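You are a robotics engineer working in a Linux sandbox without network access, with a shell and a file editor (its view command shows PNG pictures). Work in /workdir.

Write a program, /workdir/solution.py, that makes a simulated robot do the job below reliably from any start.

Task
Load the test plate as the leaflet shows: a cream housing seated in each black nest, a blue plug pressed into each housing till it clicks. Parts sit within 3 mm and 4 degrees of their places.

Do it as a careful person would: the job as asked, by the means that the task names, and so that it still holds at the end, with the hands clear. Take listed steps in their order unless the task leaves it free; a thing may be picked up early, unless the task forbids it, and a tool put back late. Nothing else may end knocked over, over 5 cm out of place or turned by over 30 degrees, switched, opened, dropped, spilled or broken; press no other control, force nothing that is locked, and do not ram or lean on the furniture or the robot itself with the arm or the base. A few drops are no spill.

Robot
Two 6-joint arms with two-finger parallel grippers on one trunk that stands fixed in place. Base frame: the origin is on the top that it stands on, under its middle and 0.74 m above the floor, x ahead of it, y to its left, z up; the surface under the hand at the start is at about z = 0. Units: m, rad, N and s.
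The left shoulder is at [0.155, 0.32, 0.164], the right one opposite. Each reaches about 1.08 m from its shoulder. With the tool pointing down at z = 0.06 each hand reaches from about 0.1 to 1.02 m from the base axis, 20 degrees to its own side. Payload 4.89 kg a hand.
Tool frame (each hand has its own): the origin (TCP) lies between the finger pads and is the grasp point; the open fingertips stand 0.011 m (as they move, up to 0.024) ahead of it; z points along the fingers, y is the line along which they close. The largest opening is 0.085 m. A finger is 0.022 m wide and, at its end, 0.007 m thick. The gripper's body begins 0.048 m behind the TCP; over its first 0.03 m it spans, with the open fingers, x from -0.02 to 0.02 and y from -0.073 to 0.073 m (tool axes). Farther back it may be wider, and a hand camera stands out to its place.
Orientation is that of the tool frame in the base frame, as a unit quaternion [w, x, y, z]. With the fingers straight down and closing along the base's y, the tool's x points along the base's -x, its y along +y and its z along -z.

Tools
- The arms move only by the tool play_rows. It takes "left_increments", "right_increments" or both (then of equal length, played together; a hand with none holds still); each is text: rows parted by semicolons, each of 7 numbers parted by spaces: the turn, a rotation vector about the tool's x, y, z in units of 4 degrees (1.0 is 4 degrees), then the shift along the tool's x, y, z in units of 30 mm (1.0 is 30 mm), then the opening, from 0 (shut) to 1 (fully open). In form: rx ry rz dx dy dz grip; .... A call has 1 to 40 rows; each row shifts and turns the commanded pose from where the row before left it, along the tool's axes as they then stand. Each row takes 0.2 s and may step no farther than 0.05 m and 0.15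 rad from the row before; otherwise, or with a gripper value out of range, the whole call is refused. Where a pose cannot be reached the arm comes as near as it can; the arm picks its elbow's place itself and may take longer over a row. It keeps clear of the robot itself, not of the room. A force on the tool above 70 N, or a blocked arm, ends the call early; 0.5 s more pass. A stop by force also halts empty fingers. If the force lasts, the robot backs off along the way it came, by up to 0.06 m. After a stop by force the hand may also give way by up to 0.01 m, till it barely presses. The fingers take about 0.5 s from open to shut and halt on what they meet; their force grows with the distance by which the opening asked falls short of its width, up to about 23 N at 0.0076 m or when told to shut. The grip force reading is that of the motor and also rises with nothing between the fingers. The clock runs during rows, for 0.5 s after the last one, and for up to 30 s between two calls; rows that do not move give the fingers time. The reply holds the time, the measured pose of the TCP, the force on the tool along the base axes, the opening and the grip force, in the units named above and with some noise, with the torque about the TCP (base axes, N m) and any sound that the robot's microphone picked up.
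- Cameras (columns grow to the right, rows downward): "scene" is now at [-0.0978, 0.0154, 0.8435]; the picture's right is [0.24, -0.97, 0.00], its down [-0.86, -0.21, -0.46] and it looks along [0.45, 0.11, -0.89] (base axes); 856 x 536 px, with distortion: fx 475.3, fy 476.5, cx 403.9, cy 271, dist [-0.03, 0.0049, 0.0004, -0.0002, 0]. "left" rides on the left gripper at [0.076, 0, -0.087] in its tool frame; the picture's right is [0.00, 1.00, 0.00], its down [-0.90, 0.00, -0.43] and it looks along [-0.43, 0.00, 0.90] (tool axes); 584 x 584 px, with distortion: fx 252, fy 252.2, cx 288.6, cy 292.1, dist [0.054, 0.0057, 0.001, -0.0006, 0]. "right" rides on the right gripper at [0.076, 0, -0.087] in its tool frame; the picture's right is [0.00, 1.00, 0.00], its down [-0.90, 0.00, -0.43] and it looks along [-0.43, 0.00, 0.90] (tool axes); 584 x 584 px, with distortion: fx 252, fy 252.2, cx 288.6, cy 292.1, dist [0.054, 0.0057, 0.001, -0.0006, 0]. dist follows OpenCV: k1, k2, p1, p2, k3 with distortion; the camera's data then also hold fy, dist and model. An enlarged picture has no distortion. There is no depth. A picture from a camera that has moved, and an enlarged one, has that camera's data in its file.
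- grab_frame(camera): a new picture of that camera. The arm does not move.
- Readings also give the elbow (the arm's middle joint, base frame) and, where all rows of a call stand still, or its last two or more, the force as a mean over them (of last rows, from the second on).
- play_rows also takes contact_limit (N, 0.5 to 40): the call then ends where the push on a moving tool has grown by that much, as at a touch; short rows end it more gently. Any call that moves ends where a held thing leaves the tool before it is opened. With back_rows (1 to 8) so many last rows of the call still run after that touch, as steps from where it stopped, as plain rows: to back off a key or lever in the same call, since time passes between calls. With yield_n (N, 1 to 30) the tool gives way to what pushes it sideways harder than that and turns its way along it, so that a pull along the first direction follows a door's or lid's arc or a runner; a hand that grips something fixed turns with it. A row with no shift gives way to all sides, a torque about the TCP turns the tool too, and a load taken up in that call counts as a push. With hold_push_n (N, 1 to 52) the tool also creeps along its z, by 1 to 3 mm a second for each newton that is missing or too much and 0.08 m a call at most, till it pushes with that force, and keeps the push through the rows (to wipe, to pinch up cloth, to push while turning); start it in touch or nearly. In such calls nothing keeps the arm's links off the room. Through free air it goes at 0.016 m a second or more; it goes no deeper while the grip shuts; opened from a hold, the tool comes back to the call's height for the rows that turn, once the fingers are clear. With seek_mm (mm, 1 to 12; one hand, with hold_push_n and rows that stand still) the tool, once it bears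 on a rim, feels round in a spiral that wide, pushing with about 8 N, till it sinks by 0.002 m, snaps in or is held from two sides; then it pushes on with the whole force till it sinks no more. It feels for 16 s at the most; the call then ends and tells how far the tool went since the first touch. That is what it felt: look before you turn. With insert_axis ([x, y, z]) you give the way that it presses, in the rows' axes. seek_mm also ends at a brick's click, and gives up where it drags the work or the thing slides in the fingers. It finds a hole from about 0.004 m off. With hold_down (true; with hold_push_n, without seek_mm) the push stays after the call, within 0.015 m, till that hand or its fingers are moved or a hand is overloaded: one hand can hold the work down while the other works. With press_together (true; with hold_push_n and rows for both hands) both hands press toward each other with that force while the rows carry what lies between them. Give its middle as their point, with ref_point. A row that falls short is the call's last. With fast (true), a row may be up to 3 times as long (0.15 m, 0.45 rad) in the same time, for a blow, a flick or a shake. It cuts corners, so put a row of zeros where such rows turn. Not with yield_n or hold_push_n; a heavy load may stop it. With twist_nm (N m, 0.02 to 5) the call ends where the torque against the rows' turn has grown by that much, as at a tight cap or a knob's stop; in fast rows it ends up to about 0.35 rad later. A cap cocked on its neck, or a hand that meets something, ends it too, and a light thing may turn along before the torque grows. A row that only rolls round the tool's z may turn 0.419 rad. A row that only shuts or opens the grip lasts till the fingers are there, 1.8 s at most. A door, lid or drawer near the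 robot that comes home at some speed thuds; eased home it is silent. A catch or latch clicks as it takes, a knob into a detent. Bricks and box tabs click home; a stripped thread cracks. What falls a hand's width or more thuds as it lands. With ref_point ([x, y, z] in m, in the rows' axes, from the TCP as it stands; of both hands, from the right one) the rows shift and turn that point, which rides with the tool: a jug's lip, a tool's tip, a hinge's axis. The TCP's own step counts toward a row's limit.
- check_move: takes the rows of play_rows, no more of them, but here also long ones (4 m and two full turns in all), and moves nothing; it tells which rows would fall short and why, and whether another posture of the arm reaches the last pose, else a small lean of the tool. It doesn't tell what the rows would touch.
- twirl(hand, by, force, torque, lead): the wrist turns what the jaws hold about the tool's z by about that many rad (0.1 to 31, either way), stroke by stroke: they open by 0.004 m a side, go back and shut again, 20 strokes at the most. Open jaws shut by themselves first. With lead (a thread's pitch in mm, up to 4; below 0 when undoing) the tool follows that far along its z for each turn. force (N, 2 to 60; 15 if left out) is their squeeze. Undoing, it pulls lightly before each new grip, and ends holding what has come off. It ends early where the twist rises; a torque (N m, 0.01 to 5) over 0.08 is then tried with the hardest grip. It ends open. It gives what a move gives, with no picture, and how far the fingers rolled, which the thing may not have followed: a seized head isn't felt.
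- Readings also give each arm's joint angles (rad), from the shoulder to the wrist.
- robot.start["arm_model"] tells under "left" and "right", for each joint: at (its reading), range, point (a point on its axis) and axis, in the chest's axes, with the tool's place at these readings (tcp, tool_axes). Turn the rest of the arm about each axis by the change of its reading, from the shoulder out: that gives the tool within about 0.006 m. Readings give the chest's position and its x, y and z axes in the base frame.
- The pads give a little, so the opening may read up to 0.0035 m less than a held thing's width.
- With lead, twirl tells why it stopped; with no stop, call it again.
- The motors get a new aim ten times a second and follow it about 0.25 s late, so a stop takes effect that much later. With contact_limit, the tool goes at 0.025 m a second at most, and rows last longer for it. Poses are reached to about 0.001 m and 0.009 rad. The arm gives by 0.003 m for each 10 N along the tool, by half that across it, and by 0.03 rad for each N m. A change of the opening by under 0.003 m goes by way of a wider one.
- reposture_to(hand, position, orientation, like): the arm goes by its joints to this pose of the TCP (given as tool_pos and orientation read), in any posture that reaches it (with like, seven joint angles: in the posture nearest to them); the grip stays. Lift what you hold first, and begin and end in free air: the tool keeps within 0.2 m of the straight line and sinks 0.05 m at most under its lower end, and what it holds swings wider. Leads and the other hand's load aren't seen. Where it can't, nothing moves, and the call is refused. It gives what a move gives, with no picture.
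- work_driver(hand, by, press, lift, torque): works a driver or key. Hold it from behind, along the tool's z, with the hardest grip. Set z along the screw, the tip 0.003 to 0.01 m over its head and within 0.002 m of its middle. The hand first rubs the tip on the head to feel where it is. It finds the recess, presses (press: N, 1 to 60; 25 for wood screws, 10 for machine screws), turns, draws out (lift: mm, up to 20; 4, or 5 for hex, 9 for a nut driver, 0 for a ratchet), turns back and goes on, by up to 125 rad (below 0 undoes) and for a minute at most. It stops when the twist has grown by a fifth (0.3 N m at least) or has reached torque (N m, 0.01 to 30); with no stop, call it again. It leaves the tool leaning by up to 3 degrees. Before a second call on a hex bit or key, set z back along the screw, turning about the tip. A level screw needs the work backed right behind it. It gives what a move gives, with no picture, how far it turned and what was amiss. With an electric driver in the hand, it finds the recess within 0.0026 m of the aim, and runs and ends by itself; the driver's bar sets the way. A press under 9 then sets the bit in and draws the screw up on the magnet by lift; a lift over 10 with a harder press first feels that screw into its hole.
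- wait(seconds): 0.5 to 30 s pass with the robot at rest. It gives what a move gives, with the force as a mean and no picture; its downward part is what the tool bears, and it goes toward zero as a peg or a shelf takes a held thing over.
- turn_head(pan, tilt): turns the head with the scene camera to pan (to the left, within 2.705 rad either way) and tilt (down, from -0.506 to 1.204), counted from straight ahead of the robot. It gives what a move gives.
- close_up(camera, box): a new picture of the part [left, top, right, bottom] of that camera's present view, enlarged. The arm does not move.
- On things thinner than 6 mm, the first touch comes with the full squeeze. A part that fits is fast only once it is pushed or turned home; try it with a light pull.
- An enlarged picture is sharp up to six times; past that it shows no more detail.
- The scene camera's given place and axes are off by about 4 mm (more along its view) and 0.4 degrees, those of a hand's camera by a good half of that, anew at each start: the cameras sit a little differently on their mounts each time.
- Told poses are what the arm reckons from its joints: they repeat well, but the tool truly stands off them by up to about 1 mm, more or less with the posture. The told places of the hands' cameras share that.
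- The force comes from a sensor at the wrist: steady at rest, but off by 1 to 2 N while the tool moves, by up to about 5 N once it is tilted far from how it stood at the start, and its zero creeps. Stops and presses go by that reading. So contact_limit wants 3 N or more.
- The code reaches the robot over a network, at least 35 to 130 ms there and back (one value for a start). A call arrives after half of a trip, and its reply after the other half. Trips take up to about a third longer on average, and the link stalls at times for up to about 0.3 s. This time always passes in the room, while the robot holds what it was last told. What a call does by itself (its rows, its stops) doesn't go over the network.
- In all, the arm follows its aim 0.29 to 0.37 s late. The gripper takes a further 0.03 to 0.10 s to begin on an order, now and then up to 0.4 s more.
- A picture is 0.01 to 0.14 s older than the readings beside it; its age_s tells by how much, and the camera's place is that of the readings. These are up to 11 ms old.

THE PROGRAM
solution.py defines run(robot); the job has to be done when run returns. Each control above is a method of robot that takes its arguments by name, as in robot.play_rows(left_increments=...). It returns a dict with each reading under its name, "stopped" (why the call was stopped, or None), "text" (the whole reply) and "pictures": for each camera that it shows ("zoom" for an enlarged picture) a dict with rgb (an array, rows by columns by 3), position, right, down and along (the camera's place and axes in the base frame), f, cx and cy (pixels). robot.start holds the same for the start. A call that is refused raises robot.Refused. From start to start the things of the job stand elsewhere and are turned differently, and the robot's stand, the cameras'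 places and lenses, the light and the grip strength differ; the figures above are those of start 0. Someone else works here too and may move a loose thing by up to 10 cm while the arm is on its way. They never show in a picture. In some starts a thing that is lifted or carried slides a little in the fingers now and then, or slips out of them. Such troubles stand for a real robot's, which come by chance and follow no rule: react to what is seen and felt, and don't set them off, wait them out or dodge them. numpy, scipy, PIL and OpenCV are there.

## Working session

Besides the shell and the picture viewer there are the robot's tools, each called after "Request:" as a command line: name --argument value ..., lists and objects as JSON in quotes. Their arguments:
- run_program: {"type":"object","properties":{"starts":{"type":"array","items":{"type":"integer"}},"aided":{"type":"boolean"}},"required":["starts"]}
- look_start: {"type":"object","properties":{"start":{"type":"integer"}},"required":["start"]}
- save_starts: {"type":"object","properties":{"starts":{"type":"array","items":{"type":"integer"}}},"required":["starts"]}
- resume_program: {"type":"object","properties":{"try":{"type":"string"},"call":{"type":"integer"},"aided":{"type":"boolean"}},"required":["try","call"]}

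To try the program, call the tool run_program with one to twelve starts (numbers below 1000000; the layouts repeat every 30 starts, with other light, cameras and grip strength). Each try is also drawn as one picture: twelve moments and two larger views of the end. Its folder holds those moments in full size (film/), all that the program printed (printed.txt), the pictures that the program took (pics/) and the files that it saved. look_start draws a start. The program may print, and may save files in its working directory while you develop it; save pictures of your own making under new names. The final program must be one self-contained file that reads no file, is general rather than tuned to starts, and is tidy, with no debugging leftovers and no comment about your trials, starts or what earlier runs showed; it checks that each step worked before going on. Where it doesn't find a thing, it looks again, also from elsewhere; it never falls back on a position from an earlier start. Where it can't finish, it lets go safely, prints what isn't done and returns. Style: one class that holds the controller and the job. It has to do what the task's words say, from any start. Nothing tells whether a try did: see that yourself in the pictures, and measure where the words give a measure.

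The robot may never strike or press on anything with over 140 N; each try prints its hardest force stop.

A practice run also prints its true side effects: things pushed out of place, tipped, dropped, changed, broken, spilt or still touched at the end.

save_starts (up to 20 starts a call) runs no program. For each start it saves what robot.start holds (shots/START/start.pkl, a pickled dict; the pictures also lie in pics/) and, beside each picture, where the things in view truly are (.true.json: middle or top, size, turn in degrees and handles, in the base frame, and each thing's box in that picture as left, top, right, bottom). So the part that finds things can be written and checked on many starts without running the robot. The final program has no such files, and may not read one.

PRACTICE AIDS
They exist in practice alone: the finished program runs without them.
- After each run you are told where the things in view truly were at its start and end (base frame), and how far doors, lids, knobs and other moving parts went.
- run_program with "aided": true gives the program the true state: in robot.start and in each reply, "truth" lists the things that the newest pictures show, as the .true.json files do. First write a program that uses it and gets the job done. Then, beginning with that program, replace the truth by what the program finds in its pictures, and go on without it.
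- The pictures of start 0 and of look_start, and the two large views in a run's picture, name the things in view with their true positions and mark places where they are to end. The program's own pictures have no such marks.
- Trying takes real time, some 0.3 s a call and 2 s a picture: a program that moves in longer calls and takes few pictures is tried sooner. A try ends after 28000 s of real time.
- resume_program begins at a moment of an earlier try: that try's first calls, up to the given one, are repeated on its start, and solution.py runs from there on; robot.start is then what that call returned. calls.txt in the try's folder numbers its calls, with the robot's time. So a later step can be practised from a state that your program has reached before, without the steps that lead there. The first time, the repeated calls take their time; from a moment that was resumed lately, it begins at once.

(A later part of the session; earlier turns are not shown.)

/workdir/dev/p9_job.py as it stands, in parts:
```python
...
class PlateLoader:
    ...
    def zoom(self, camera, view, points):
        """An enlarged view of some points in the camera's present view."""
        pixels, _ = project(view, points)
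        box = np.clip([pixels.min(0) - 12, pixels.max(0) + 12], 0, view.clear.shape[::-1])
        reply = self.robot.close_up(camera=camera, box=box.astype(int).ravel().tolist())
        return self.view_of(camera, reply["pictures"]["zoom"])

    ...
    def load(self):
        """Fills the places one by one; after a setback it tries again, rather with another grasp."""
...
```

Request:
run_program --starts '[202,211,203,204,205,206,207,208,209,194,195,197]'

```text
start 202: the program ran to its end; ended at 451 s after 177 calls; force stops 0; side effects: none; picture: runs/044_start202/film.png
truly, at the start (base frame, m): valve housing middle [0.108, 0.637, 0.06], turned -81.0 degrees; valve housing middle [0.203, 0.652, 0.06], turned -81.0 degrees; valve housing middle [0.299, 0.667, 0.06], turned -81.0 degrees; test plug middle [0.405, 0.392, 0.013], turned -114.0 degrees; test plug middle [0.121, 0.139, 0.013], turned -38.0 degrees; test plug middle [0.116, 0.261, 0.013], turned 8.0 degrees; retaining cap middle [0.338, -0.023, 0.012], turned 90.0 degrees; diaphragm middle [0.338, -0.09, 0.012], turned 90.0 degrees; leaflet middle [0.56, 0.382, 0.133], turned -94.0 degrees; plunger middle [0.338, -0.17, 0.018], turned 90.0 degrees; retaining cap middle [0.268, -0.023, 0.012], turned 90.0 degrees; plug tray middle [0.278, 0.115, 0.006], turned -90.0 degrees; diaphragm tray middle [0.268, -0.055, 0.005], turned -90.0 degrees; leaflet middle [0.562, -0.335, 0.133], turned -90.0 degrees; diaphragm middle [0.268, -0.09, 0.012], turned 90.0 degrees; pocket tray middle [0.204, 0.65, 0.011], turned -81.0 degrees
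truly, at the end (base frame, m): valve housing middle [0.284, 0.256, 0.083], turned 180.0 degrees; valve housing middle [0.283, 0.476, 0.083], turned 180.0 degrees; valve housing middle [0.283, 0.366, 0.083], turned -180.0 degrees; test plug middle [0.288, 0.476, 0.116], turned -159.0 degrees; test plug middle [0.289, 0.256, 0.116], turned -38.0 degrees; test plug middle [0.288, 0.366, 0.116], turned 53.0 degrees

start 211: the program ran to its end; ended at 352 s after 155 calls; force stops 0; side effects: none; picture: runs/044_start211/film.png
truly, at the start (base frame, m): valve housing middle [0.218, 0.42, 0.06], turned -93.0 degrees; valve housing middle [0.179, 0.219, 0.052], turned -123.0 degrees; valve housing middle [0.412, 0.411, 0.06], turned -93.0 degrees; test plug middle [0.138, -0.071, 0.013], turned 14.0 degrees; test plug middle [0.544, -0.173, 0.013], turned 92.0 degrees; test plug middle [0.187, -0.18, 0.013], turned -99.0 degrees; leaflet middle [0.631, 0.159, 0.133], turned -89.0 degrees; pocket tray middle [0.315, 0.414, 0.011], turned -93.0 degrees; plug tray middle [0.328, -0.135, 0.006], turned -90.0 degrees
truly, at the end (base frame, m): valve housing middle [0.334, 0.224, 0.083], turned -180.0 degrees; valve housing middle [0.333, 0.115, 0.083], turned 180.0 degrees; valve housing middle [0.333, 0.004, 0.083], turned 179.0 degrees; test plug middle [0.339, 0.224, 0.116], turned 81.0 degrees; test plug middle [0.338, 0.115, 0.116], turned 115.0 degrees; test plug middle [0.338, 0.004, 0.116], turned -77.0 degrees

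start 203: the program ran to its end; ended at 650 s after 265 calls; force stops 0; side effects: none; picture: runs/044_start203/film.png
truly, at the start (base frame, m): valve housing middle [0.13, 0.186, 0.052], turned 93.0 degrees; valve housing middle [0.29, 0.425, 0.06], turned -94.0 degrees; valve housing middle [0.387, 0.418, 0.06], turned -94.0 degrees; test plug middle [0.074, -0.05, 0.013], turned 37.0 degrees; test plug middle [0.482, -0.174, 0.013], turned 154.0 degrees; test plug middle [0.446, 0.042, 0.013], turned -53.0 degrees; leaflet middle [0.612, -0.585, 0.133], turned -90.0 degrees; retaining cap middle [0.388, -0.273, 0.012], turned 90.0 degrees; diaphragm middle [0.388, -0.34, 0.012], turned 90.0 degrees; plunger middle [0.388, -0.42, 0.018], turned 90.0 degrees; leaflet middle [0.623, 0.086, 0.133], turned -93.0 degrees; pocket tray middle [0.29, 0.423, 0.011], turned -94.0 degrees; retaining cap middle [0.318, -0.273, 0.012], turned 90.0 degrees; diaphragm middle [0.318, -0.34, 0.012], turned 90.0 degrees; diaphragm tray middle [0.318, -0.305, 0.005], turned -90.0 degrees; plunger middle [0.318, -0.42, 0.018], turned 90.0 degrees
truly, at the end (base frame, m): valve housing middle [0.332, 0.225, 0.083], turned -180.0 degrees; valve housing middle [0.334, 0.115, 0.083], turned 180.0 degrees; valve housing middle [0.332, 0.005, 0.083], turned 180.0 degrees; test plug middle [0.337, 0.225, 0.116], turned 147.0 degrees; test plug middle [0.337, 0.005, 0.116], turned 154.0 degrees; test plug middle [0.339, 0.115, 0.116], turned -31.0 degrees
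setback: the plug has slipped out
setback: the plug has slipped out
setback: the plug has slipped out

start 204: the program ran to its end; ended at 403 s after 168 calls; force stops 0; side effects: none; picture: runs/044_start204/film.png
truly, at the start (base frame, m): valve housing middle [0.083, 0.148, 0.052], turned -85.0 degrees; valve housing middle [0.34, 0.36, 0.06], turned -95.0 degrees; valve housing middle [0.436, 0.351, 0.06], turned -95.0 degrees; test plug middle [0.482, -0.15, 0.013], turned 131.0 degrees; test plug middle [0.127, -0.002, 0.013], turned -46.0 degrees; test plug middle [0.171, -0.063, 0.013], turned 8.0 degrees; leaflet middle [0.629, 0.104, 0.133], turned -89.0 degrees; plug tray middle [0.328, -0.185, 0.006], turned -90.0 degrees; pocket tray middle [0.34, 0.358, 0.011], turned -95.0 degrees
truly, at the end (base frame, m): valve housing middle [0.332, -0.045, 0.083], turned -180.0 degrees; valve housing middle [0.333, 0.176, 0.083], turned -180.0 degrees; valve housing middle [0.334, 0.064, 0.083], turned -180.0 degrees; test plug middle [0.337, -0.045, 0.116], turned 132.0 degrees; test plug middle [0.339, 0.064, 0.116], turned -13.0 degrees; test plug middle [0.338, 0.176, 0.116], turned 33.0 degrees
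setback: the plug has slipped out

start 205: the program ran to its end; ended at 439 s after 179 calls; force stops 0; side effects: none; picture: runs/044_start205/film.png
truly, at the start (base frame, m): valve housing middle [0.113, 0.654, 0.057], turned -136.0 degrees; valve housing middle [0.305, 0.717, 0.06], turned -97.0 degrees; valve housing middle [0.401, 0.706, 0.06], turned -97.0 degrees; test plug middle [0.162, 0.338, 0.013], turned 11.0 degrees; test plug middle [0.448, 0.4, 0.013], turned 169.0 degrees; test plug middle [0.196, 0.26, 0.013], turned -36.0 degrees; pocket tray middle [0.305, 0.716, 0.011], turned -97.0 degrees; retaining cap middle [0.388, 0.027, 0.012], turned 90.0 degrees; diaphragm middle [0.388, -0.04, 0.012], turned 90.0 degrees; retaining cap middle [0.318, 0.027, 0.012], turned 90.0 degrees; plunger middle [0.388, -0.12, 0.018], turned 90.0 degrees; diaphragm middle [0.318, -0.04, 0.012], turned 90.0 degrees; diaphragm tray middle [0.318, -0.005, 0.005], turned -90.0 degrees; plug tray middle [0.328, 0.165, 0.006], turned -90.0 degrees; plunger middle [0.318, -0.12, 0.018], turned 90.0 degrees; retaining cap middle [0.248, 0.027, 0.012], turned 90.0 degrees
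truly, at the end (base frame, m): valve housing middle [0.334, 0.526, 0.083], turned 180.0 degrees; valve housing middle [0.334, 0.415, 0.083], turned 180.0 degrees; valve housing middle [0.332, 0.304, 0.083], turned 179.0 degrees; test plug middle [0.339, 0.415, 0.116], turned -124.0 degrees; test plug middle [0.339, 0.526, 0.116], turned -147.0 degrees; test plug middle [0.337, 0.304, 0.116], turned -13.0 degrees
setback: the plug isn't held as it should be
setback: the hand doesn't get down to the plug

start 206: the program ran to its end; ended at 352 s after 155 calls; force stops 0; side effects: none; picture: runs/044_start206/film.png
truly, at the start (base frame, m): valve housing middle [0.256, 0.42, 0.06], turned -90.0 degrees; valve housing middle [0.353, 0.42, 0.06], turned -90.0 degrees; valve housing middle [0.2, 0.24, 0.052], turned -94.0 degrees; test plug middle [0.441, 0.048, 0.015], turned 176.0 degrees; test plug middle [0.507, -0.147, 0.013], turned -49.0 degrees; test plug middle [0.14, 0.07, 0.013], turned 106.0 degrees; pocket tray middle [0.353, 0.418, 0.011], turned -90.0 degrees; leaflet middle [0.632, 0.15, 0.133], turned -90.0 degrees; plug tray middle [0.328, -0.135, 0.006], turned -90.0 degrees; retaining cap middle [0.388, -0.273, 0.012], turned 90.0 degrees; retaining cap middle [0.318, -0.273, 0.012], turned 90.0 degrees; retaining cap middle [0.248, -0.273, 0.012], turned 90.0 degrees
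truly, at the end (base frame, m): valve housing middle [0.333, 0.115, 0.083], turned -180.0 degrees; valve housing middle [0.333, 0.005, 0.083], turned 180.0 degrees; valve housing middle [0.332, 0.226, 0.083], turned 180.0 degrees; test plug middle [0.338, 0.115, 0.116], turned 175.0 degrees; test plug middle [0.338, 0.005, 0.116], turned -50.0 degrees; test plug middle [0.337, 0.226, 0.116], turned 127.0 degrees

start 207: the program ran to its end; ended at 341 s after 152 calls; force stops 0; side effects: none; picture: runs/044_start207/film.png
truly, at the start (base frame, m): valve housing middle [0.192, 0.217, 0.052], turned 99.0 degrees; valve housing middle [0.365, 0.414, 0.06], turned -85.0 degrees; valve housing middle [0.461, 0.423, 0.06], turned -85.0 degrees; test plug middle [0.345, -0.169, 0.017], turned 136.0 degrees; test plug middle [0.324, -0.099, 0.015], turned 39.0 degrees; test plug middle [0.098, -0.088, 0.013], turned 25.0 degrees; leaflet middle [0.615, 0.065, 0.133], turned -85.0 degrees; plug tray middle [0.371, -0.148, 0.006], turned -84.0 degrees; pocket tray middle [0.365, 0.413, 0.011], turned -85.0 degrees; retaining cap middle [0.388, -0.273, 0.012], turned 90.0 degrees; retaining cap middle [0.318, -0.273, 0.012], turned 90.0 degrees
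truly, at the end (base frame, m): valve housing middle [0.333, 0.225, 0.083], turned -180.0 degrees; valve housing middle [0.333, 0.006, 0.083], turned -180.0 degrees; valve housing middle [0.333, 0.115, 0.083], turned 179.0 degrees; test plug middle [0.338, 0.006, 0.116], turned 158.0 degrees; test plug middle [0.338, 0.115, 0.116], turned -51.0 degrees; test plug middle [0.338, 0.225, 0.116], turned 138.0 degrees

start 208: the program ran to its end; ended at 409 s after 179 calls; force stops 0; side effects: none; picture: runs/044_start208/film.png
truly, at the start (base frame, m): valve housing middle [0.071, 0.723, 0.057], turned 170.0 degrees; valve housing middle [0.254, 0.796, 0.06], turned -92.0 degrees; valve housing middle [0.351, 0.793, 0.06], turned -92.0 degrees; test plug middle [0.449, 0.38, 0.013], turned -67.0 degrees; test plug middle [0.476, 0.518, 0.013], turned -166.0 degrees; pocket tray middle [0.254, 0.794, 0.011], turned -92.0 degrees; leaflet middle [0.612, -0.185, 0.133], turned -90.0 degrees; plunger middle [0.388, -0.02, 0.018], turned 90.0 degrees; diaphragm middle [0.388, 0.06, 0.012], turned 90.0 degrees; retaining cap middle [0.388, 0.127, 0.012], turned 90.0 degrees; plunger middle [0.318, -0.02, 0.018], turned 90.0 degrees; diaphragm middle [0.318, 0.06, 0.012], turned 90.0 degrees; plunger holder middle [0.318, -0.02, 0.007], turned -90.0 degrees; retaining cap middle [0.318, 0.127, 0.012], turned 90.0 degrees; diaphragm tray middle [0.318, 0.095, 0.005], turned -90.0 degrees; plunger middle [0.248, -0.02, 0.018], turned 90.0 degrees
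truly, at the end (base frame, m): valve housing middle [0.334, 0.626, 0.083], turned -180.0 degrees; valve housing middle [0.334, 0.516, 0.083], turned -180.0 degrees; valve housing middle [0.335, 0.404, 0.083], turned -180.0 degrees; test plug middle [0.34, 0.404, 0.116], turned 132.0 degrees; test plug middle [0.339, 0.516, 0.116], turned -45.0 degrees; test plug middle [0.339, 0.626, 0.116], turned -120.0 degrees
setback: the plug isn't held as it should be

start 209: the program ran to its end; ended at 396 s after 172 calls; force stops 0; side effects: none; picture: runs/044_start209/film.png
truly, at the start (base frame, m): valve housing middle [0.141, 0.809, 0.057], turned -125.0 degrees; valve housing middle [0.327, 0.815, 0.06], turned -95.0 degrees; valve housing middle [0.424, 0.807, 0.06], turned -95.0 degrees; test plug middle [0.148, 0.518, 0.013], turned -99.0 degrees; test plug middle [0.528, 0.357, 0.013], turned -44.0 degrees; test plug middle [0.441, 0.489, 0.015], turned -68.0 degrees; plunger middle [0.388, -0.02, 0.018], turned 90.0 degrees; plunger middle [0.318, -0.02, 0.018], turned 90.0 degrees; diaphragm middle [0.388, 0.06, 0.012], turned 90.0 degrees; diaphragm middle [0.318, 0.06, 0.012], turned 90.0 degrees; plunger holder middle [0.318, -0.02, 0.007], turned -90.0 degrees; retaining cap middle [0.388, 0.127, 0.012], turned 90.0 degrees; pocket tray middle [0.327, 0.813, 0.011], turned -95.0 degrees; plunger middle [0.248, -0.02, 0.018], turned 90.0 degrees; retaining cap middle [0.318, 0.127, 0.012], turned 90.0 degrees; diaphragm tray middle [0.318, 0.095, 0.005], turned -90.0 degrees
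truly, at the end (base frame, m): valve housing middle [0.333, 0.624, 0.083], turned -180.0 degrees; valve housing middle [0.333, 0.514, 0.083], turned 180.0 degrees; valve housing middle [0.334, 0.404, 0.083], turned -180.0 degrees; test plug middle [0.339, 0.404, 0.116], turned -122.0 degrees; test plug middle [0.338, 0.624, 0.116], turned 70.0 degrees; test plug middle [0.338, 0.514, 0.116], turned -68.0 degrees

start 194: the program ran to its end; ended at 426 s after 178 calls; force stops 0; side effects: none; picture: runs/044_start194/film.png
truly, at the start (base frame, m): valve housing middle [0.092, 0.661, 0.06], turned -97.0 degrees; valve housing middle [0.188, 0.65, 0.06], turned -97.0 degrees; valve housing middle [0.408, 0.432, 0.052], turned 91.0 degrees; test plug middle [0.417, 0.32, 0.013], turned -74.0 degrees; test plug middle [0.079, 0.198, 0.013], turned -147.0 degrees; test plug middle [0.447, 0.053, 0.013], turned -21.0 degrees; retaining cap middle [0.338, -0.023, 0.012], turned 90.0 degrees; retaining cap middle [0.268, -0.023, 0.012], turned 90.0 degrees; diaphragm middle [0.338, -0.09, 0.012], turned 90.0 degrees; plug tray middle [0.278, 0.115, 0.006], turned -90.0 degrees; diaphragm tray middle [0.268, -0.055, 0.005], turned -90.0 degrees; diaphragm middle [0.268, -0.09, 0.012], turned 90.0 degrees; retaining cap middle [0.198, -0.023, 0.012], turned 90.0 degrees; plunger middle [0.338, -0.17, 0.018], turned 90.0 degrees; diaphragm middle [0.198, -0.09, 0.012], turned 90.0 degrees; plunger middle [0.268, -0.17, 0.018], turned 90.0 degrees
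truly, at the end (base frame, m): valve housing middle [0.283, 0.256, 0.083], turned 180.0 degrees; valve housing middle [0.283, 0.476, 0.083], turned -180.0 degrees; valve housing middle [0.284, 0.366, 0.083], turned 180.0 degrees; test plug middle [0.289, 0.366, 0.116], turned -74.0 degrees; test plug middle [0.288, 0.476, 0.116], turned -102.0 degrees; test plug middle [0.288, 0.256, 0.116], turned 25.0 degrees

start 195: the program ran to its end; ended at 377 s after 157 calls; force stops 0; side effects: none; picture: runs/044_start195/film.png
truly, at the start (base frame, m): valve housing middle [0.534, 0.707, 0.052], turned 32.0 degrees; valve housing middle [0.412, 0.369, 0.052], turned -83.0 degrees; test plug middle [0.071, 0.201, 0.013], turned -25.0 degrees; test plug middle [0.431, 0.165, 0.013], turned 106.0 degrees; test plug middle [0.091, 0.134, 0.013], turned 60.0 degrees; leaflet middle [0.576, 0.395, 0.133], turned -91.0 degrees; pocket tray middle [0.257, 0.648, 0.011], turned -86.0 degrees; retaining cap middle [0.338, -0.023, 0.012], turned 90.0 degrees; retaining cap middle [0.268, -0.023, 0.012], turned 90.0 degrees; plug tray middle [0.278, 0.115, 0.006], turned -90.0 degrees; diaphragm middle [0.338, -0.09, 0.012], turned 90.0 degrees; diaphragm tray middle [0.268, -0.055, 0.005], turned -90.0 degrees; diaphragm middle [0.268, -0.09, 0.012], turned 90.0 degrees; retaining cap middle [0.198, -0.023, 0.012], turned 90.0 degrees; plunger middle [0.338, -0.17, 0.018], turned 90.0 degrees
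truly, at the end (base frame, m): valve housing middle [0.284, 0.476, 0.083], turned -180.0 degrees; valve housing middle [0.283, 0.365, 0.083], turned -180.0 degrees; valve housing middle [0.283, 0.255, 0.083], turned 180.0 degrees; test plug middle [0.289, 0.476, 0.116], turned 42.0 degrees; test plug middle [0.288, 0.255, 0.116], turned 105.0 degrees; test plug middle [0.288, 0.365, 0.116], turned 15.0 degrees

start 197: the program ran to its end; ended at 463 s after 183 calls; force stops 0; side effects: none; picture: runs/044_start197/film.png
truly, at the start (base frame, m): valve housing middle [0.168, 0.633, 0.057], turned 179.0 degrees; valve housing middle [0.348, 0.714, 0.06], turned -85.0 degrees; valve housing middle [0.444, 0.722, 0.06], turned -85.0 degrees; test plug middle [0.454, 0.393, 0.013], turned -10.0 degrees; test plug middle [0.099, 0.246, 0.013], turned -69.0 degrees; test plug middle [0.212, 0.419, 0.013], turned 19.0 degrees; retaining cap middle [0.388, 0.027, 0.012], turned 90.0 degrees; retaining cap middle [0.318, 0.027, 0.012], turned 90.0 degrees; diaphragm middle [0.388, -0.04, 0.012], turned 90.0 degrees; diaphragm middle [0.318, -0.04, 0.012], turned 90.0 degrees; diaphragm tray middle [0.318, -0.005, 0.005], turned -90.0 degrees; retaining cap middle [0.248, 0.027, 0.012], turned 90.0 degrees; plunger middle [0.388, -0.12, 0.018], turned 90.0 degrees; plug tray middle [0.328, 0.165, 0.006], turned -90.0 degrees; plunger middle [0.318, -0.12, 0.018], turned 90.0 degrees; diaphragm middle [0.248, -0.04, 0.012], turned 90.0 degrees
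truly, at the end (base frame, m): valve housing middle [0.332, 0.526, 0.083], turned -180.0 degrees; valve housing middle [0.332, 0.416, 0.083], turned 180.0 degrees; valve housing middle [0.333, 0.305, 0.083], turned -180.0 degrees; test plug middle [0.337, 0.526, 0.116], turned -37.0 degrees; test plug middle [0.337, 0.416, 0.116], turned -48.0 degrees; test plug middle [0.338, 0.305, 0.116], turned 19.0 degrees
setback: the plug can't be taken as planned
```

View /workdir/runs/044_start203/film.png

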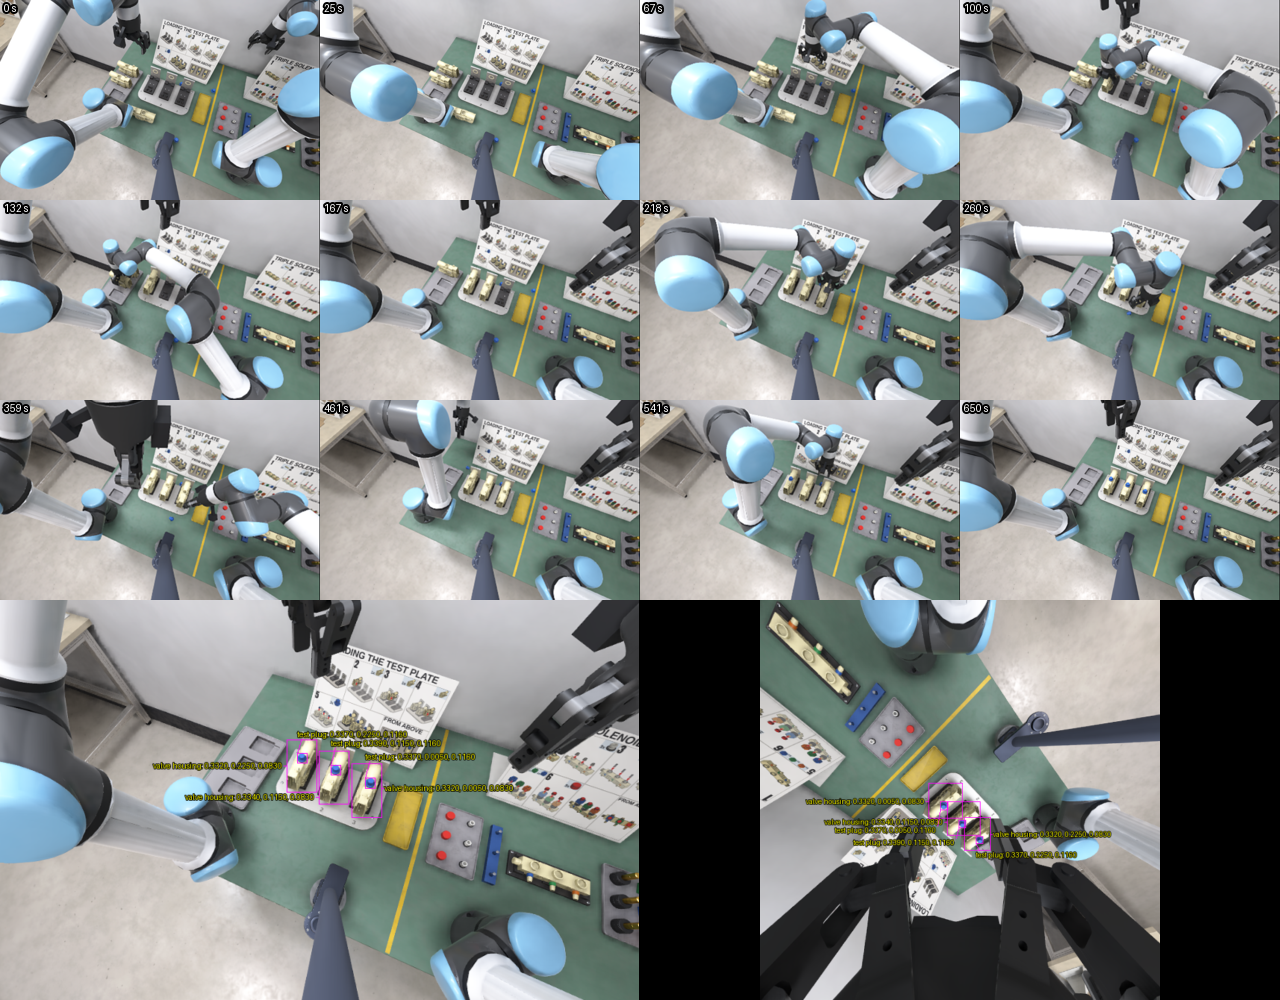

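```bash
cd /workdir/dev; python - <<'E'
import cv2,numpy as np,glob,json
rows=[]
for s in (205,208):
    fs=sorted(glob.glob(f'../runs/044_start{s}/pics/*zoom.png'))
    ims=[]
    for f in fs[:8]:
        c=json.load(open(f[:-3]+'json'))
        ims.append(cv2.putText(cv2.resize(cv2.imread(f),(200,200)),f.split('/')[-1][:3]+str(np.round(c['position'],2)),(2,12),0,.42,(0,0,255),1))
    rows.append(np.hstack((ims+[ims[0]*0]*8)[:8]))
    n=[f[:-13]+f'{int(f[-12:-9])-1:03d}_' for f in fs[:8]]
    ims=[cv2.resize(cv2.imread(glob.glob(f[:-12]+f'{int(f[-12:-9])-1:03d}_*.png')[0]),(200,200)) for f in fs[:8]]
    rows.append(np.hstack((ims+[ims[0]*0]*8)[:8]))
cv2.imwrite('b.png',np.vstack(rows))
E
```

```text
(no output)
```

View /workdir/dev/b.png

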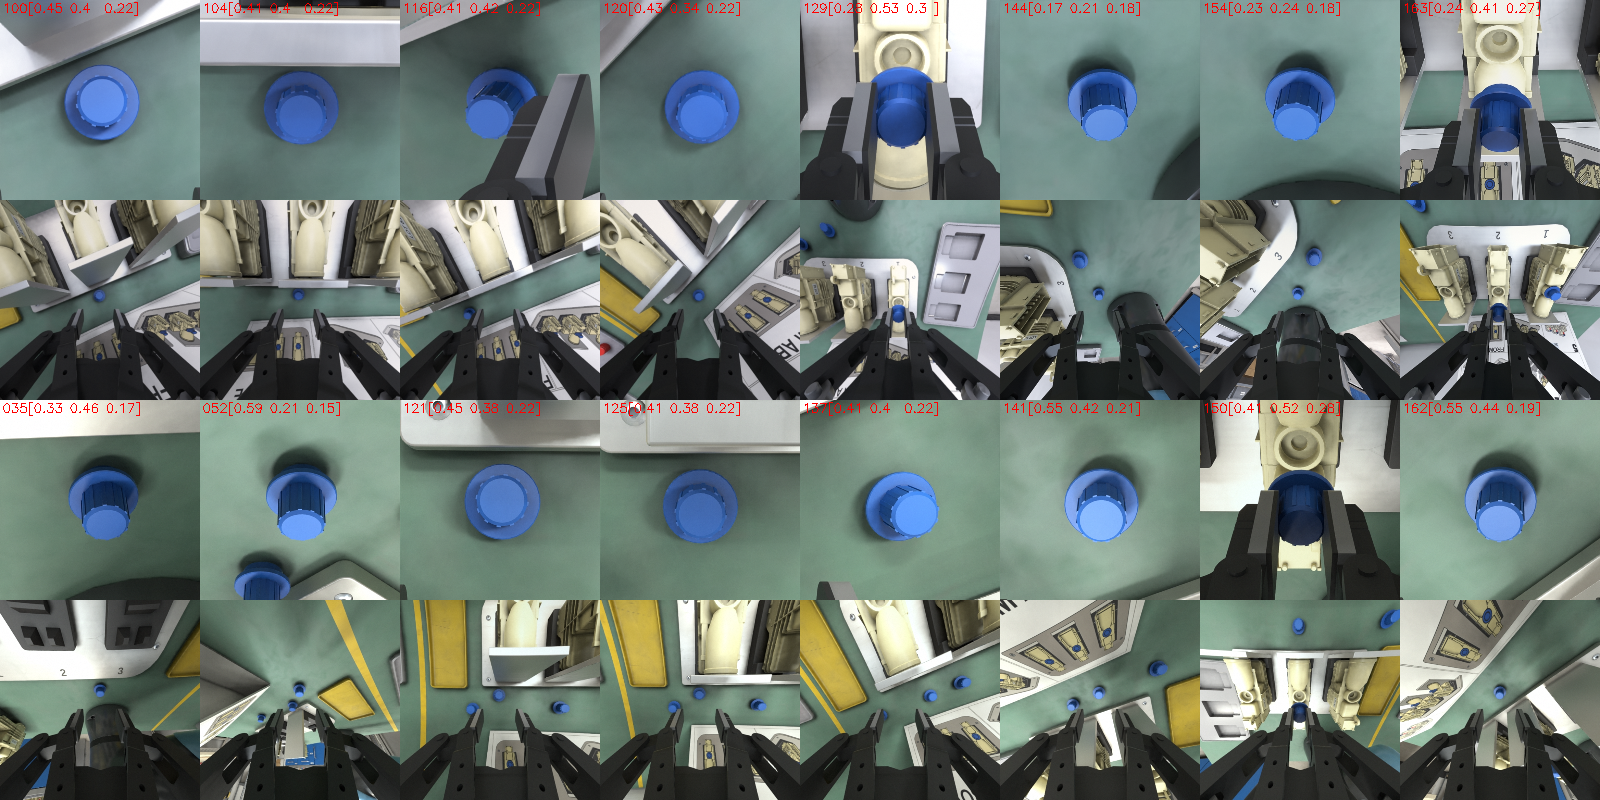

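Request:
run_program --starts '[240,242,244,245,246,250,251,252,253,256,258,259]'

```text
start 240: the program ran to its end; ended at 381 s after 162 calls; force stops 0; side effects: none; picture: runs/045_start240/film.png
truly, at the start (base frame, m): valve housing middle [0.104, 0.216, 0.052], turned 8.0 degrees; valve housing middle [0.307, 0.367, 0.06], turned -91.0 degrees; valve housing middle [0.483, 0.418, 0.057], turned 0.0 degrees; test plug middle [0.361, -0.152, 0.017], turned -5.0 degrees; test plug middle [0.103, 0.02, 0.013], turned 11.0 degrees; test plug middle [0.158, -0.005, 0.013], turned 151.0 degrees; leaflet middle [0.527, 0.042, 0.133], turned -90.0 degrees; pocket tray middle [0.307, 0.365, 0.011], turned -91.0 degrees
truly, at the end (base frame, m): valve housing middle [0.283, 0.066, 0.083], turned -180.0 degrees; valve housing middle [0.283, 0.176, 0.083], turned 180.0 degrees; valve housing middle [0.284, -0.045, 0.083], turned -180.0 degrees; test plug middle [0.289, -0.045, 0.116], turned 40.0 degrees; test plug middle [0.288, 0.176, 0.116], turned 10.0 degrees; test plug middle [0.288, 0.066, 0.116], turned 150.0 degrees

start 242: the program ran to its end; ended at 394 s after 155 calls; force stops 0; side effects: none; picture: runs/045_start242/film.png
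truly, at the start (base frame, m): valve housing middle [0.13, 0.67, 0.057], turned -129.0 degrees; valve housing middle [0.284, 0.797, 0.06], turned -90.0 degrees; valve housing middle [0.381, 0.798, 0.06], turned -90.0 degrees; test plug middle [0.218, 0.363, 0.013], turned 145.0 degrees; test plug middle [0.53, 0.29, 0.013], turned -88.0 degrees; test plug middle [0.456, 0.344, 0.013], turned 148.0 degrees; pocket tray middle [0.284, 0.796, 0.011], turned -90.0 degrees; retaining cap middle [0.388, 0.127, 0.012], turned 90.0 degrees; diaphragm middle [0.388, 0.06, 0.012], turned 90.0 degrees; plunger middle [0.388, -0.02, 0.018], turned 90.0 degrees; retaining cap middle [0.318, 0.127, 0.012], turned 90.0 degrees; diaphragm middle [0.318, 0.06, 0.012], turned 90.0 degrees; plunger middle [0.318, -0.02, 0.018], turned 90.0 degrees; diaphragm tray middle [0.318, 0.095, 0.005], turned -90.0 degrees; plunger holder middle [0.318, -0.02, 0.007], turned -90.0 degrees; leaflet middle [0.612, -0.185, 0.133], turned -90.0 degrees
truly, at the end (base frame, m): valve housing middle [0.332, 0.627, 0.083], turned -180.0 degrees; valve housing middle [0.332, 0.517, 0.083], turned -180.0 degrees; valve housing middle [0.332, 0.405, 0.083], turned 180.0 degrees; test plug middle [0.337, 0.405, 0.116], turned 78.0 degrees; test plug middle [0.337, 0.627, 0.116], turned -20.0 degrees; test plug middle [0.337, 0.517, 0.116], turned 148.0 degrees
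setback: the housing can't be taken as planned

start 244: the program ran to its end; ended at 525 s after 214 calls; force stops 0; side effects: none; picture: runs/045_start244/film.png
truly, at the start (base frame, m): valve housing middle [0.048, 0.69, 0.057], turned -132.0 degrees; valve housing middle [0.229, 0.657, 0.06], turned -96.0 degrees; valve housing middle [0.326, 0.648, 0.06], turned -96.0 degrees; test plug middle [0.396, 0.245, 0.013], turned 67.0 degrees; test plug middle [0.492, 0.17, 0.013], turned 53.0 degrees; test plug middle [0.133, 0.26, 0.013], turned -57.0 degrees; retaining cap middle [0.338, -0.023, 0.012], turned 90.0 degrees; pocket tray middle [0.229, 0.656, 0.011], turned -96.0 degrees; diaphragm middle [0.338, -0.09, 0.012], turned 90.0 degrees; retaining cap middle [0.268, -0.023, 0.012], turned 90.0 degrees; plug tray middle [0.278, 0.115, 0.006], turned -90.0 degrees; diaphragm tray middle [0.268, -0.055, 0.005], turned -90.0 degrees
truly, at the end (base frame, m): valve housing middle [0.282, 0.475, 0.083], turned 180.0 degrees; valve housing middle [0.282, 0.255, 0.083], turned -180.0 degrees; valve housing middle [0.283, 0.366, 0.083], turned -180.0 degrees; test plug middle [0.287, 0.475, 0.116], turned 59.0 degrees; test plug middle [0.288, 0.366, 0.116], turned 144.0 degrees; test plug middle [0.287, 0.255, 0.116], turned -41.0 degrees
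setback: the housing has slipped out
setback: the plug has slipped out

start 245: the program ran to its end; ended at 356 s after 152 calls; force stops 0; side effects: none; picture: runs/045_start245/film.png
truly, at the start (base frame, m): valve housing middle [0.226, 0.683, 0.06], turned -85.0 degrees; valve housing middle [0.322, 0.692, 0.06], turned -85.0 degrees; valve housing middle [0.419, 0.701, 0.06], turned -85.0 degrees; test plug middle [0.513, 0.162, 0.013], turned 78.0 degrees; test plug middle [0.204, 0.369, 0.013], turned 55.0 degrees; test plug middle [0.301, 0.103, 0.013], turned 16.0 degrees; retaining cap middle [0.388, 0.027, 0.012], turned 90.0 degrees; diaphragm middle [0.388, -0.04, 0.012], turned 90.0 degrees; pocket tray middle [0.322, 0.69, 0.011], turned -85.0 degrees; retaining cap middle [0.318, 0.027, 0.012], turned 90.0 degrees; plunger middle [0.388, -0.12, 0.018], turned 90.0 degrees; diaphragm middle [0.318, -0.04, 0.012], turned 90.0 degrees; diaphragm tray middle [0.318, -0.005, 0.005], turned -90.0 degrees; plug tray middle [0.328, 0.165, 0.006], turned -90.0 degrees; plunger middle [0.318, -0.12, 0.018], turned 90.0 degrees; retaining cap middle [0.248, 0.027, 0.012], turned 90.0 degrees
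truly, at the end (base frame, m): valve housing middle [0.333, 0.525, 0.083], turned 180.0 degrees; valve housing middle [0.334, 0.415, 0.083], turned -180.0 degrees; valve housing middle [0.334, 0.304, 0.083], turned -180.0 degrees; test plug middle [0.338, 0.525, 0.116], turned 123.0 degrees; test plug middle [0.339, 0.304, 0.116], turned 56.0 degrees; test plug middle [0.339, 0.415, 0.116], turned 60.0 degrees

start 246: the program ran to its end; ended at 419 s after 165 calls; force stops 0; side effects: none; picture: runs/045_start246/film.png
truly, at the start (base frame, m): valve housing middle [0.221, 0.727, 0.06], turned -89.0 degrees; valve housing middle [0.167, 0.558, 0.051], turned -36.0 degrees; valve housing middle [0.415, 0.729, 0.06], turned -89.0 degrees; test plug middle [0.145, 0.258, 0.013], turned 59.0 degrees; test plug middle [0.489, 0.234, 0.013], turned -124.0 degrees; test plug middle [0.441, 0.335, 0.015], turned -125.0 degrees; retaining cap middle [0.388, 0.027, 0.012], turned 90.0 degrees; retaining cap middle [0.318, 0.027, 0.012], turned 90.0 degrees; diaphragm middle [0.388, -0.04, 0.012], turned 90.0 degrees; diaphragm tray middle [0.318, -0.005, 0.005], turned -90.0 degrees; plug tray middle [0.328, 0.165, 0.006], turned -90.0 degrees; diaphragm middle [0.318, -0.04, 0.012], turned 90.0 degrees; retaining cap middle [0.248, 0.027, 0.012], turned 90.0 degrees; diaphragm middle [0.248, -0.04, 0.012], turned 90.0 degrees; plunger middle [0.388, -0.12, 0.018], turned 90.0 degrees; plunger middle [0.318, -0.12, 0.018], turned 90.0 degrees
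truly, at the end (base frame, m): valve housing middle [0.332, 0.415, 0.083], turned -180.0 degrees; valve housing middle [0.332, 0.527, 0.083], turned -180.0 degrees; valve housing middle [0.332, 0.305, 0.083], turned -180.0 degrees; test plug middle [0.337, 0.305, 0.116], turned 59.0 degrees; test plug middle [0.337, 0.415, 0.116], turned -123.0 degrees; test plug middle [0.337, 0.527, 0.116], turned -126.0 degrees

start 250: the program ran to its end; ended at 438 s after 189 calls; force stops 0; side effects: none; picture: runs/045_start250/film.png
truly, at the start (base frame, m): valve housing middle [0.189, 0.332, 0.057], turned -139.0 degrees; valve housing middle [0.355, 0.419, 0.06], turned -89.0 degrees; valve housing middle [0.452, 0.421, 0.06], turned -89.0 degrees; test plug middle [0.077, 0.056, 0.013], turned -12.0 degrees; test plug middle [0.125, -0.117, 0.013], turned 8.0 degrees; test plug middle [0.332, -0.132, 0.017], turned -154.0 degrees; leaflet middle [0.599, 0.07, 0.133], turned -82.0 degrees; pocket tray middle [0.355, 0.418, 0.011], turned -89.0 degrees; plug tray middle [0.349, -0.105, 0.006], turned -86.0 degrees
truly, at the end (base frame, m): valve housing middle [0.333, 0.225, 0.083], turned -180.0 degrees; valve housing middle [0.333, 0.115, 0.083], turned 180.0 degrees; valve housing middle [0.333, 0.004, 0.083], turned 180.0 degrees; test plug middle [0.338, 0.225, 0.116], turned -56.0 degrees; test plug middle [0.338, 0.004, 0.116], turned 31.0 degrees; test plug middle [0.338, 0.115, 0.116], turned -132.0 degrees
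setback: the plug can't be taken as planned

start 251: the program ran to its end; ended at 476 s after 180 calls; force stops 0; side effects: none; picture: runs/045_start251/film.png
truly, at the start (base frame, m): valve housing middle [0.166, 0.596, 0.052], turned -3.0 degrees; valve housing middle [0.342, 0.727, 0.06], turned -89.0 degrees; valve housing middle [0.439, 0.729, 0.06], turned -89.0 degrees; test plug middle [0.043, 0.304, 0.013], turned -173.0 degrees; test plug middle [0.169, 0.287, 0.013], turned -142.0 degrees; test plug middle [0.2, 0.135, 0.013], turned 154.0 degrees; retaining cap middle [0.388, 0.027, 0.012], turned 90.0 degrees; diaphragm middle [0.388, -0.04, 0.012], turned 90.0 degrees; plunger middle [0.388, -0.12, 0.018], turned 90.0 degrees; leaflet middle [0.612, -0.285, 0.133], turned -90.0 degrees; retaining cap middle [0.318, 0.027, 0.012], turned 90.0 degrees; diaphragm middle [0.318, -0.04, 0.012], turned 90.0 degrees; diaphragm tray middle [0.318, -0.005, 0.005], turned -90.0 degrees; plunger middle [0.318, -0.12, 0.018], turned 90.0 degrees; plunger holder middle [0.318, -0.12, 0.007], turned -90.0 degrees; plug tray middle [0.328, 0.165, 0.006], turned -90.0 degrees
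truly, at the end (base frame, m): valve housing middle [0.332, 0.526, 0.083], turned -180.0 degrees; valve housing middle [0.332, 0.416, 0.083], turned 180.0 degrees; valve housing middle [0.333, 0.304, 0.083], turned -180.0 degrees; test plug middle [0.337, 0.416, 0.116], turned 83.0 degrees; test plug middle [0.338, 0.304, 0.116], turned 170.0 degrees; test plug middle [0.337, 0.526, 0.116], turned -137.0 degrees
setback: the housing has slipped out
setback: the hand doesn't get down to the plug

start 252: the program ran to its end; ended at 340 s after 146 calls; force stops 0; side effects: none; picture: runs/045_start252/film.png
truly, at the start (base frame, m): valve housing middle [0.181, 0.176, 0.052], turned 158.0 degrees; valve housing middle [0.342, 0.44, 0.06], turned -92.0 degrees; valve housing middle [0.439, 0.437, 0.06], turned -92.0 degrees; test plug middle [0.479, -0.002, 0.013], turned 91.0 degrees; test plug middle [0.191, -0.103, 0.013], turned -1.0 degrees; test plug middle [0.208, 0.068, 0.013], turned 99.0 degrees; plug tray middle [0.328, -0.085, 0.006], turned -90.0 degrees; leaflet middle [0.622, 0.143, 0.133], turned -88.0 degrees; retaining cap middle [0.388, -0.223, 0.012], turned 90.0 degrees; retaining cap middle [0.318, -0.223, 0.012], turned 90.0 degrees
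truly, at the end (base frame, m): valve housing middle [0.334, 0.275, 0.083], turned -180.0 degrees; valve housing middle [0.334, 0.054, 0.083], turned 180.0 degrees; valve housing middle [0.334, 0.165, 0.083], turned -180.0 degrees; test plug middle [0.339, 0.054, 0.116], turned 69.0 degrees; test plug middle [0.339, 0.275, 0.116], turned 111.0 degrees; test plug middle [0.339, 0.165, 0.116], turned 76.0 degrees

start 253: the program ran to its end; ended at 370 s after 162 calls; force stops 0; side effects: none; picture: runs/045_start253/film.png
truly, at the start (base frame, m): valve housing middle [0.128, 0.275, 0.051], turned 18.0 degrees; valve housing middle [0.389, 0.366, 0.06], turned -103.0 degrees; valve housing middle [0.482, 0.341, 0.06], turned -102.0 degrees; test plug middle [0.163, -0.122, 0.013], turned -19.0 degrees; test plug middle [0.489, -0.088, 0.013], turned -98.0 degrees; test plug middle [0.148, -0.195, 0.013], turned -109.0 degrees; leaflet middle [0.623, 0.113, 0.133], turned -90.0 degrees; retaining cap middle [0.388, -0.323, 0.012], turned 90.0 degrees; diaphragm middle [0.388, -0.39, 0.012], turned 90.0 degrees; leaflet middle [0.612, -0.635, 0.133], turned -90.0 degrees; plunger middle [0.388, -0.47, 0.018], turned 90.0 degrees; retaining cap middle [0.318, -0.323, 0.012], turned 90.0 degrees; pocket tray middle [0.383, 0.36, 0.011], turned -103.0 degrees; plug tray middle [0.328, -0.185, 0.006], turned -90.0 degrees; diaphragm tray middle [0.318, -0.355, 0.005], turned -90.0 degrees; diaphragm middle [0.318, -0.39, 0.012], turned 90.0 degrees
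truly, at the end (base frame, m): valve housing middle [0.332, 0.175, 0.083], turned -180.0 degrees; valve housing middle [0.334, 0.065, 0.083], turned 180.0 degrees; valve housing middle [0.333, -0.046, 0.083], turned 180.0 degrees; test plug middle [0.337, 0.175, 0.116], turned 3.0 degrees; test plug middle [0.338, -0.046, 0.116], turned -121.0 degrees; test plug middle [0.339, 0.065, 0.116], turned -65.0 degrees

start 256: the program ran to its end; ended at 791 s after 261 calls; force stops 0; side effects: none; picture: runs/045_start256/film.png
truly, at the start (base frame, m): valve housing middle [0.193, 0.29, 0.052], turned -168.0 degrees; valve housing middle [0.348, 0.467, 0.06], turned -86.0 degrees; valve housing middle [0.445, 0.474, 0.06], turned -86.0 degrees; test plug middle [0.371, -0.108, 0.017], turned -174.0 degrees; test plug middle [0.123, 0.041, 0.013], turned 37.0 degrees; test plug middle [0.471, 0.213, 0.013], turned 130.0 degrees; leaflet middle [0.63, 0.194, 0.133], turned -90.0 degrees; diaphragm middle [0.388, -0.29, 0.012], turned 90.0 degrees; retaining cap middle [0.388, -0.223, 0.012], turned 90.0 degrees; plunger middle [0.388, -0.37, 0.018], turned 90.0 degrees; diaphragm middle [0.318, -0.29, 0.012], turned 90.0 degrees; leaflet middle [0.612, -0.535, 0.133], turned -90.0 degrees; retaining cap middle [0.318, -0.223, 0.012], turned 90.0 degrees; plunger middle [0.318, -0.37, 0.018], turned 90.0 degrees; diaphragm tray middle [0.318, -0.255, 0.005], turned -90.0 degrees; plunger holder middle [0.318, -0.37, 0.007], turned -90.0 degrees
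truly, at the end (base frame, m): valve housing middle [0.333, 0.276, 0.083], turned -180.0 degrees; valve housing middle [0.332, 0.166, 0.083], turned 180.0 degrees; valve housing middle [0.334, 0.054, 0.083], turned -180.0 degrees; test plug middle [0.339, 0.054, 0.116], turned -149.0 degrees; test plug middle [0.337, 0.166, 0.116], turned 60.0 degrees; test plug middle [0.338, 0.276, 0.116], turned 176.0 degrees
setback: the housing has slipped out
setback: the housing has slipped out

start 258: the program ran to its end; ended at 552 s after 158 calls; force stops 0; side effects: none; picture: runs/045_start258/film.png
truly, at the start (base frame, m): valve housing middle [0.153, 0.168, 0.052], turned -113.0 degrees; valve housing middle [0.356, 0.414, 0.06], turned -91.0 degrees; valve housing middle [0.453, 0.412, 0.06], turned -91.0 degrees; test plug middle [0.108, 0.002, 0.013], turned -40.0 degrees; test plug middle [0.195, -0.051, 0.013], turned 9.0 degrees; test plug middle [0.147, -0.127, 0.013], turned -7.0 degrees; leaflet middle [0.607, 0.042, 0.133], turned -83.0 degrees; plug tray middle [0.328, -0.135, 0.006], turned -90.0 degrees; pocket tray middle [0.356, 0.413, 0.011], turned -91.0 degrees
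truly, at the end (base frame, m): valve housing middle [0.333, 0.224, 0.083], turned -180.0 degrees; valve housing middle [0.334, 0.115, 0.083], turned 180.0 degrees; valve housing middle [0.54, 0.207, 0.025], turned 156.0 degrees; test plug middle [0.108, 0.002, 0.013], turned -40.0 degrees; test plug middle [0.195, -0.051, 0.013], turned 9.0 degrees; test plug middle [0.147, -0.127, 0.013], turned -7.0 degrees
setback: the housing has slipped out
not done: no housing in nest 3
not done: no plug in nest 1
not done: no plug in nest 2
not done: no plug in nest 3

start 259: the program ran to its end; ended at 384 s after 160 calls; force stops 0; side effects: none; picture: runs/045_start259/film.png
truly, at the start (base frame, m): valve housing middle [0.208, 0.702, 0.06], turned -91.0 degrees; valve housing middle [0.305, 0.7, 0.06], turned -91.0 degrees; valve housing middle [0.402, 0.698, 0.06], turned -91.0 degrees; test plug middle [0.33, 0.226, 0.015], turned -120.0 degrees; test plug middle [0.208, 0.27, 0.013], turned 77.0 degrees; test plug middle [0.492, 0.23, 0.013], turned -101.0 degrees; retaining cap middle [0.388, 0.027, 0.012], turned 90.0 degrees; diaphragm middle [0.388, -0.04, 0.012], turned 90.0 degrees; plunger middle [0.388, -0.12, 0.018], turned 90.0 degrees; leaflet middle [0.593, 0.525, 0.133], turned -93.0 degrees; leaflet middle [0.612, -0.285, 0.133], turned -90.0 degrees; retaining cap middle [0.318, 0.027, 0.012], turned 90.0 degrees; diaphragm middle [0.318, -0.04, 0.012], turned 90.0 degrees; diaphragm tray middle [0.318, -0.005, 0.005], turned -90.0 degrees; plunger middle [0.318, -0.12, 0.018], turned 90.0 degrees; plug tray middle [0.328, 0.165, 0.006], turned -90.0 degrees
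truly, at the end (base frame, m): valve housing middle [0.333, 0.527, 0.083], turned -179.0 degrees; valve housing middle [0.333, 0.417, 0.083], turned -180.0 degrees; valve housing middle [0.334, 0.307, 0.083], turned -180.0 degrees; test plug middle [0.338, 0.417, 0.116], turned -76.0 degrees; test plug middle [0.339, 0.307, 0.116], turned 10.0 degrees; test plug middle [0.338, 0.527, 0.116], turned -34.0 degrees
```

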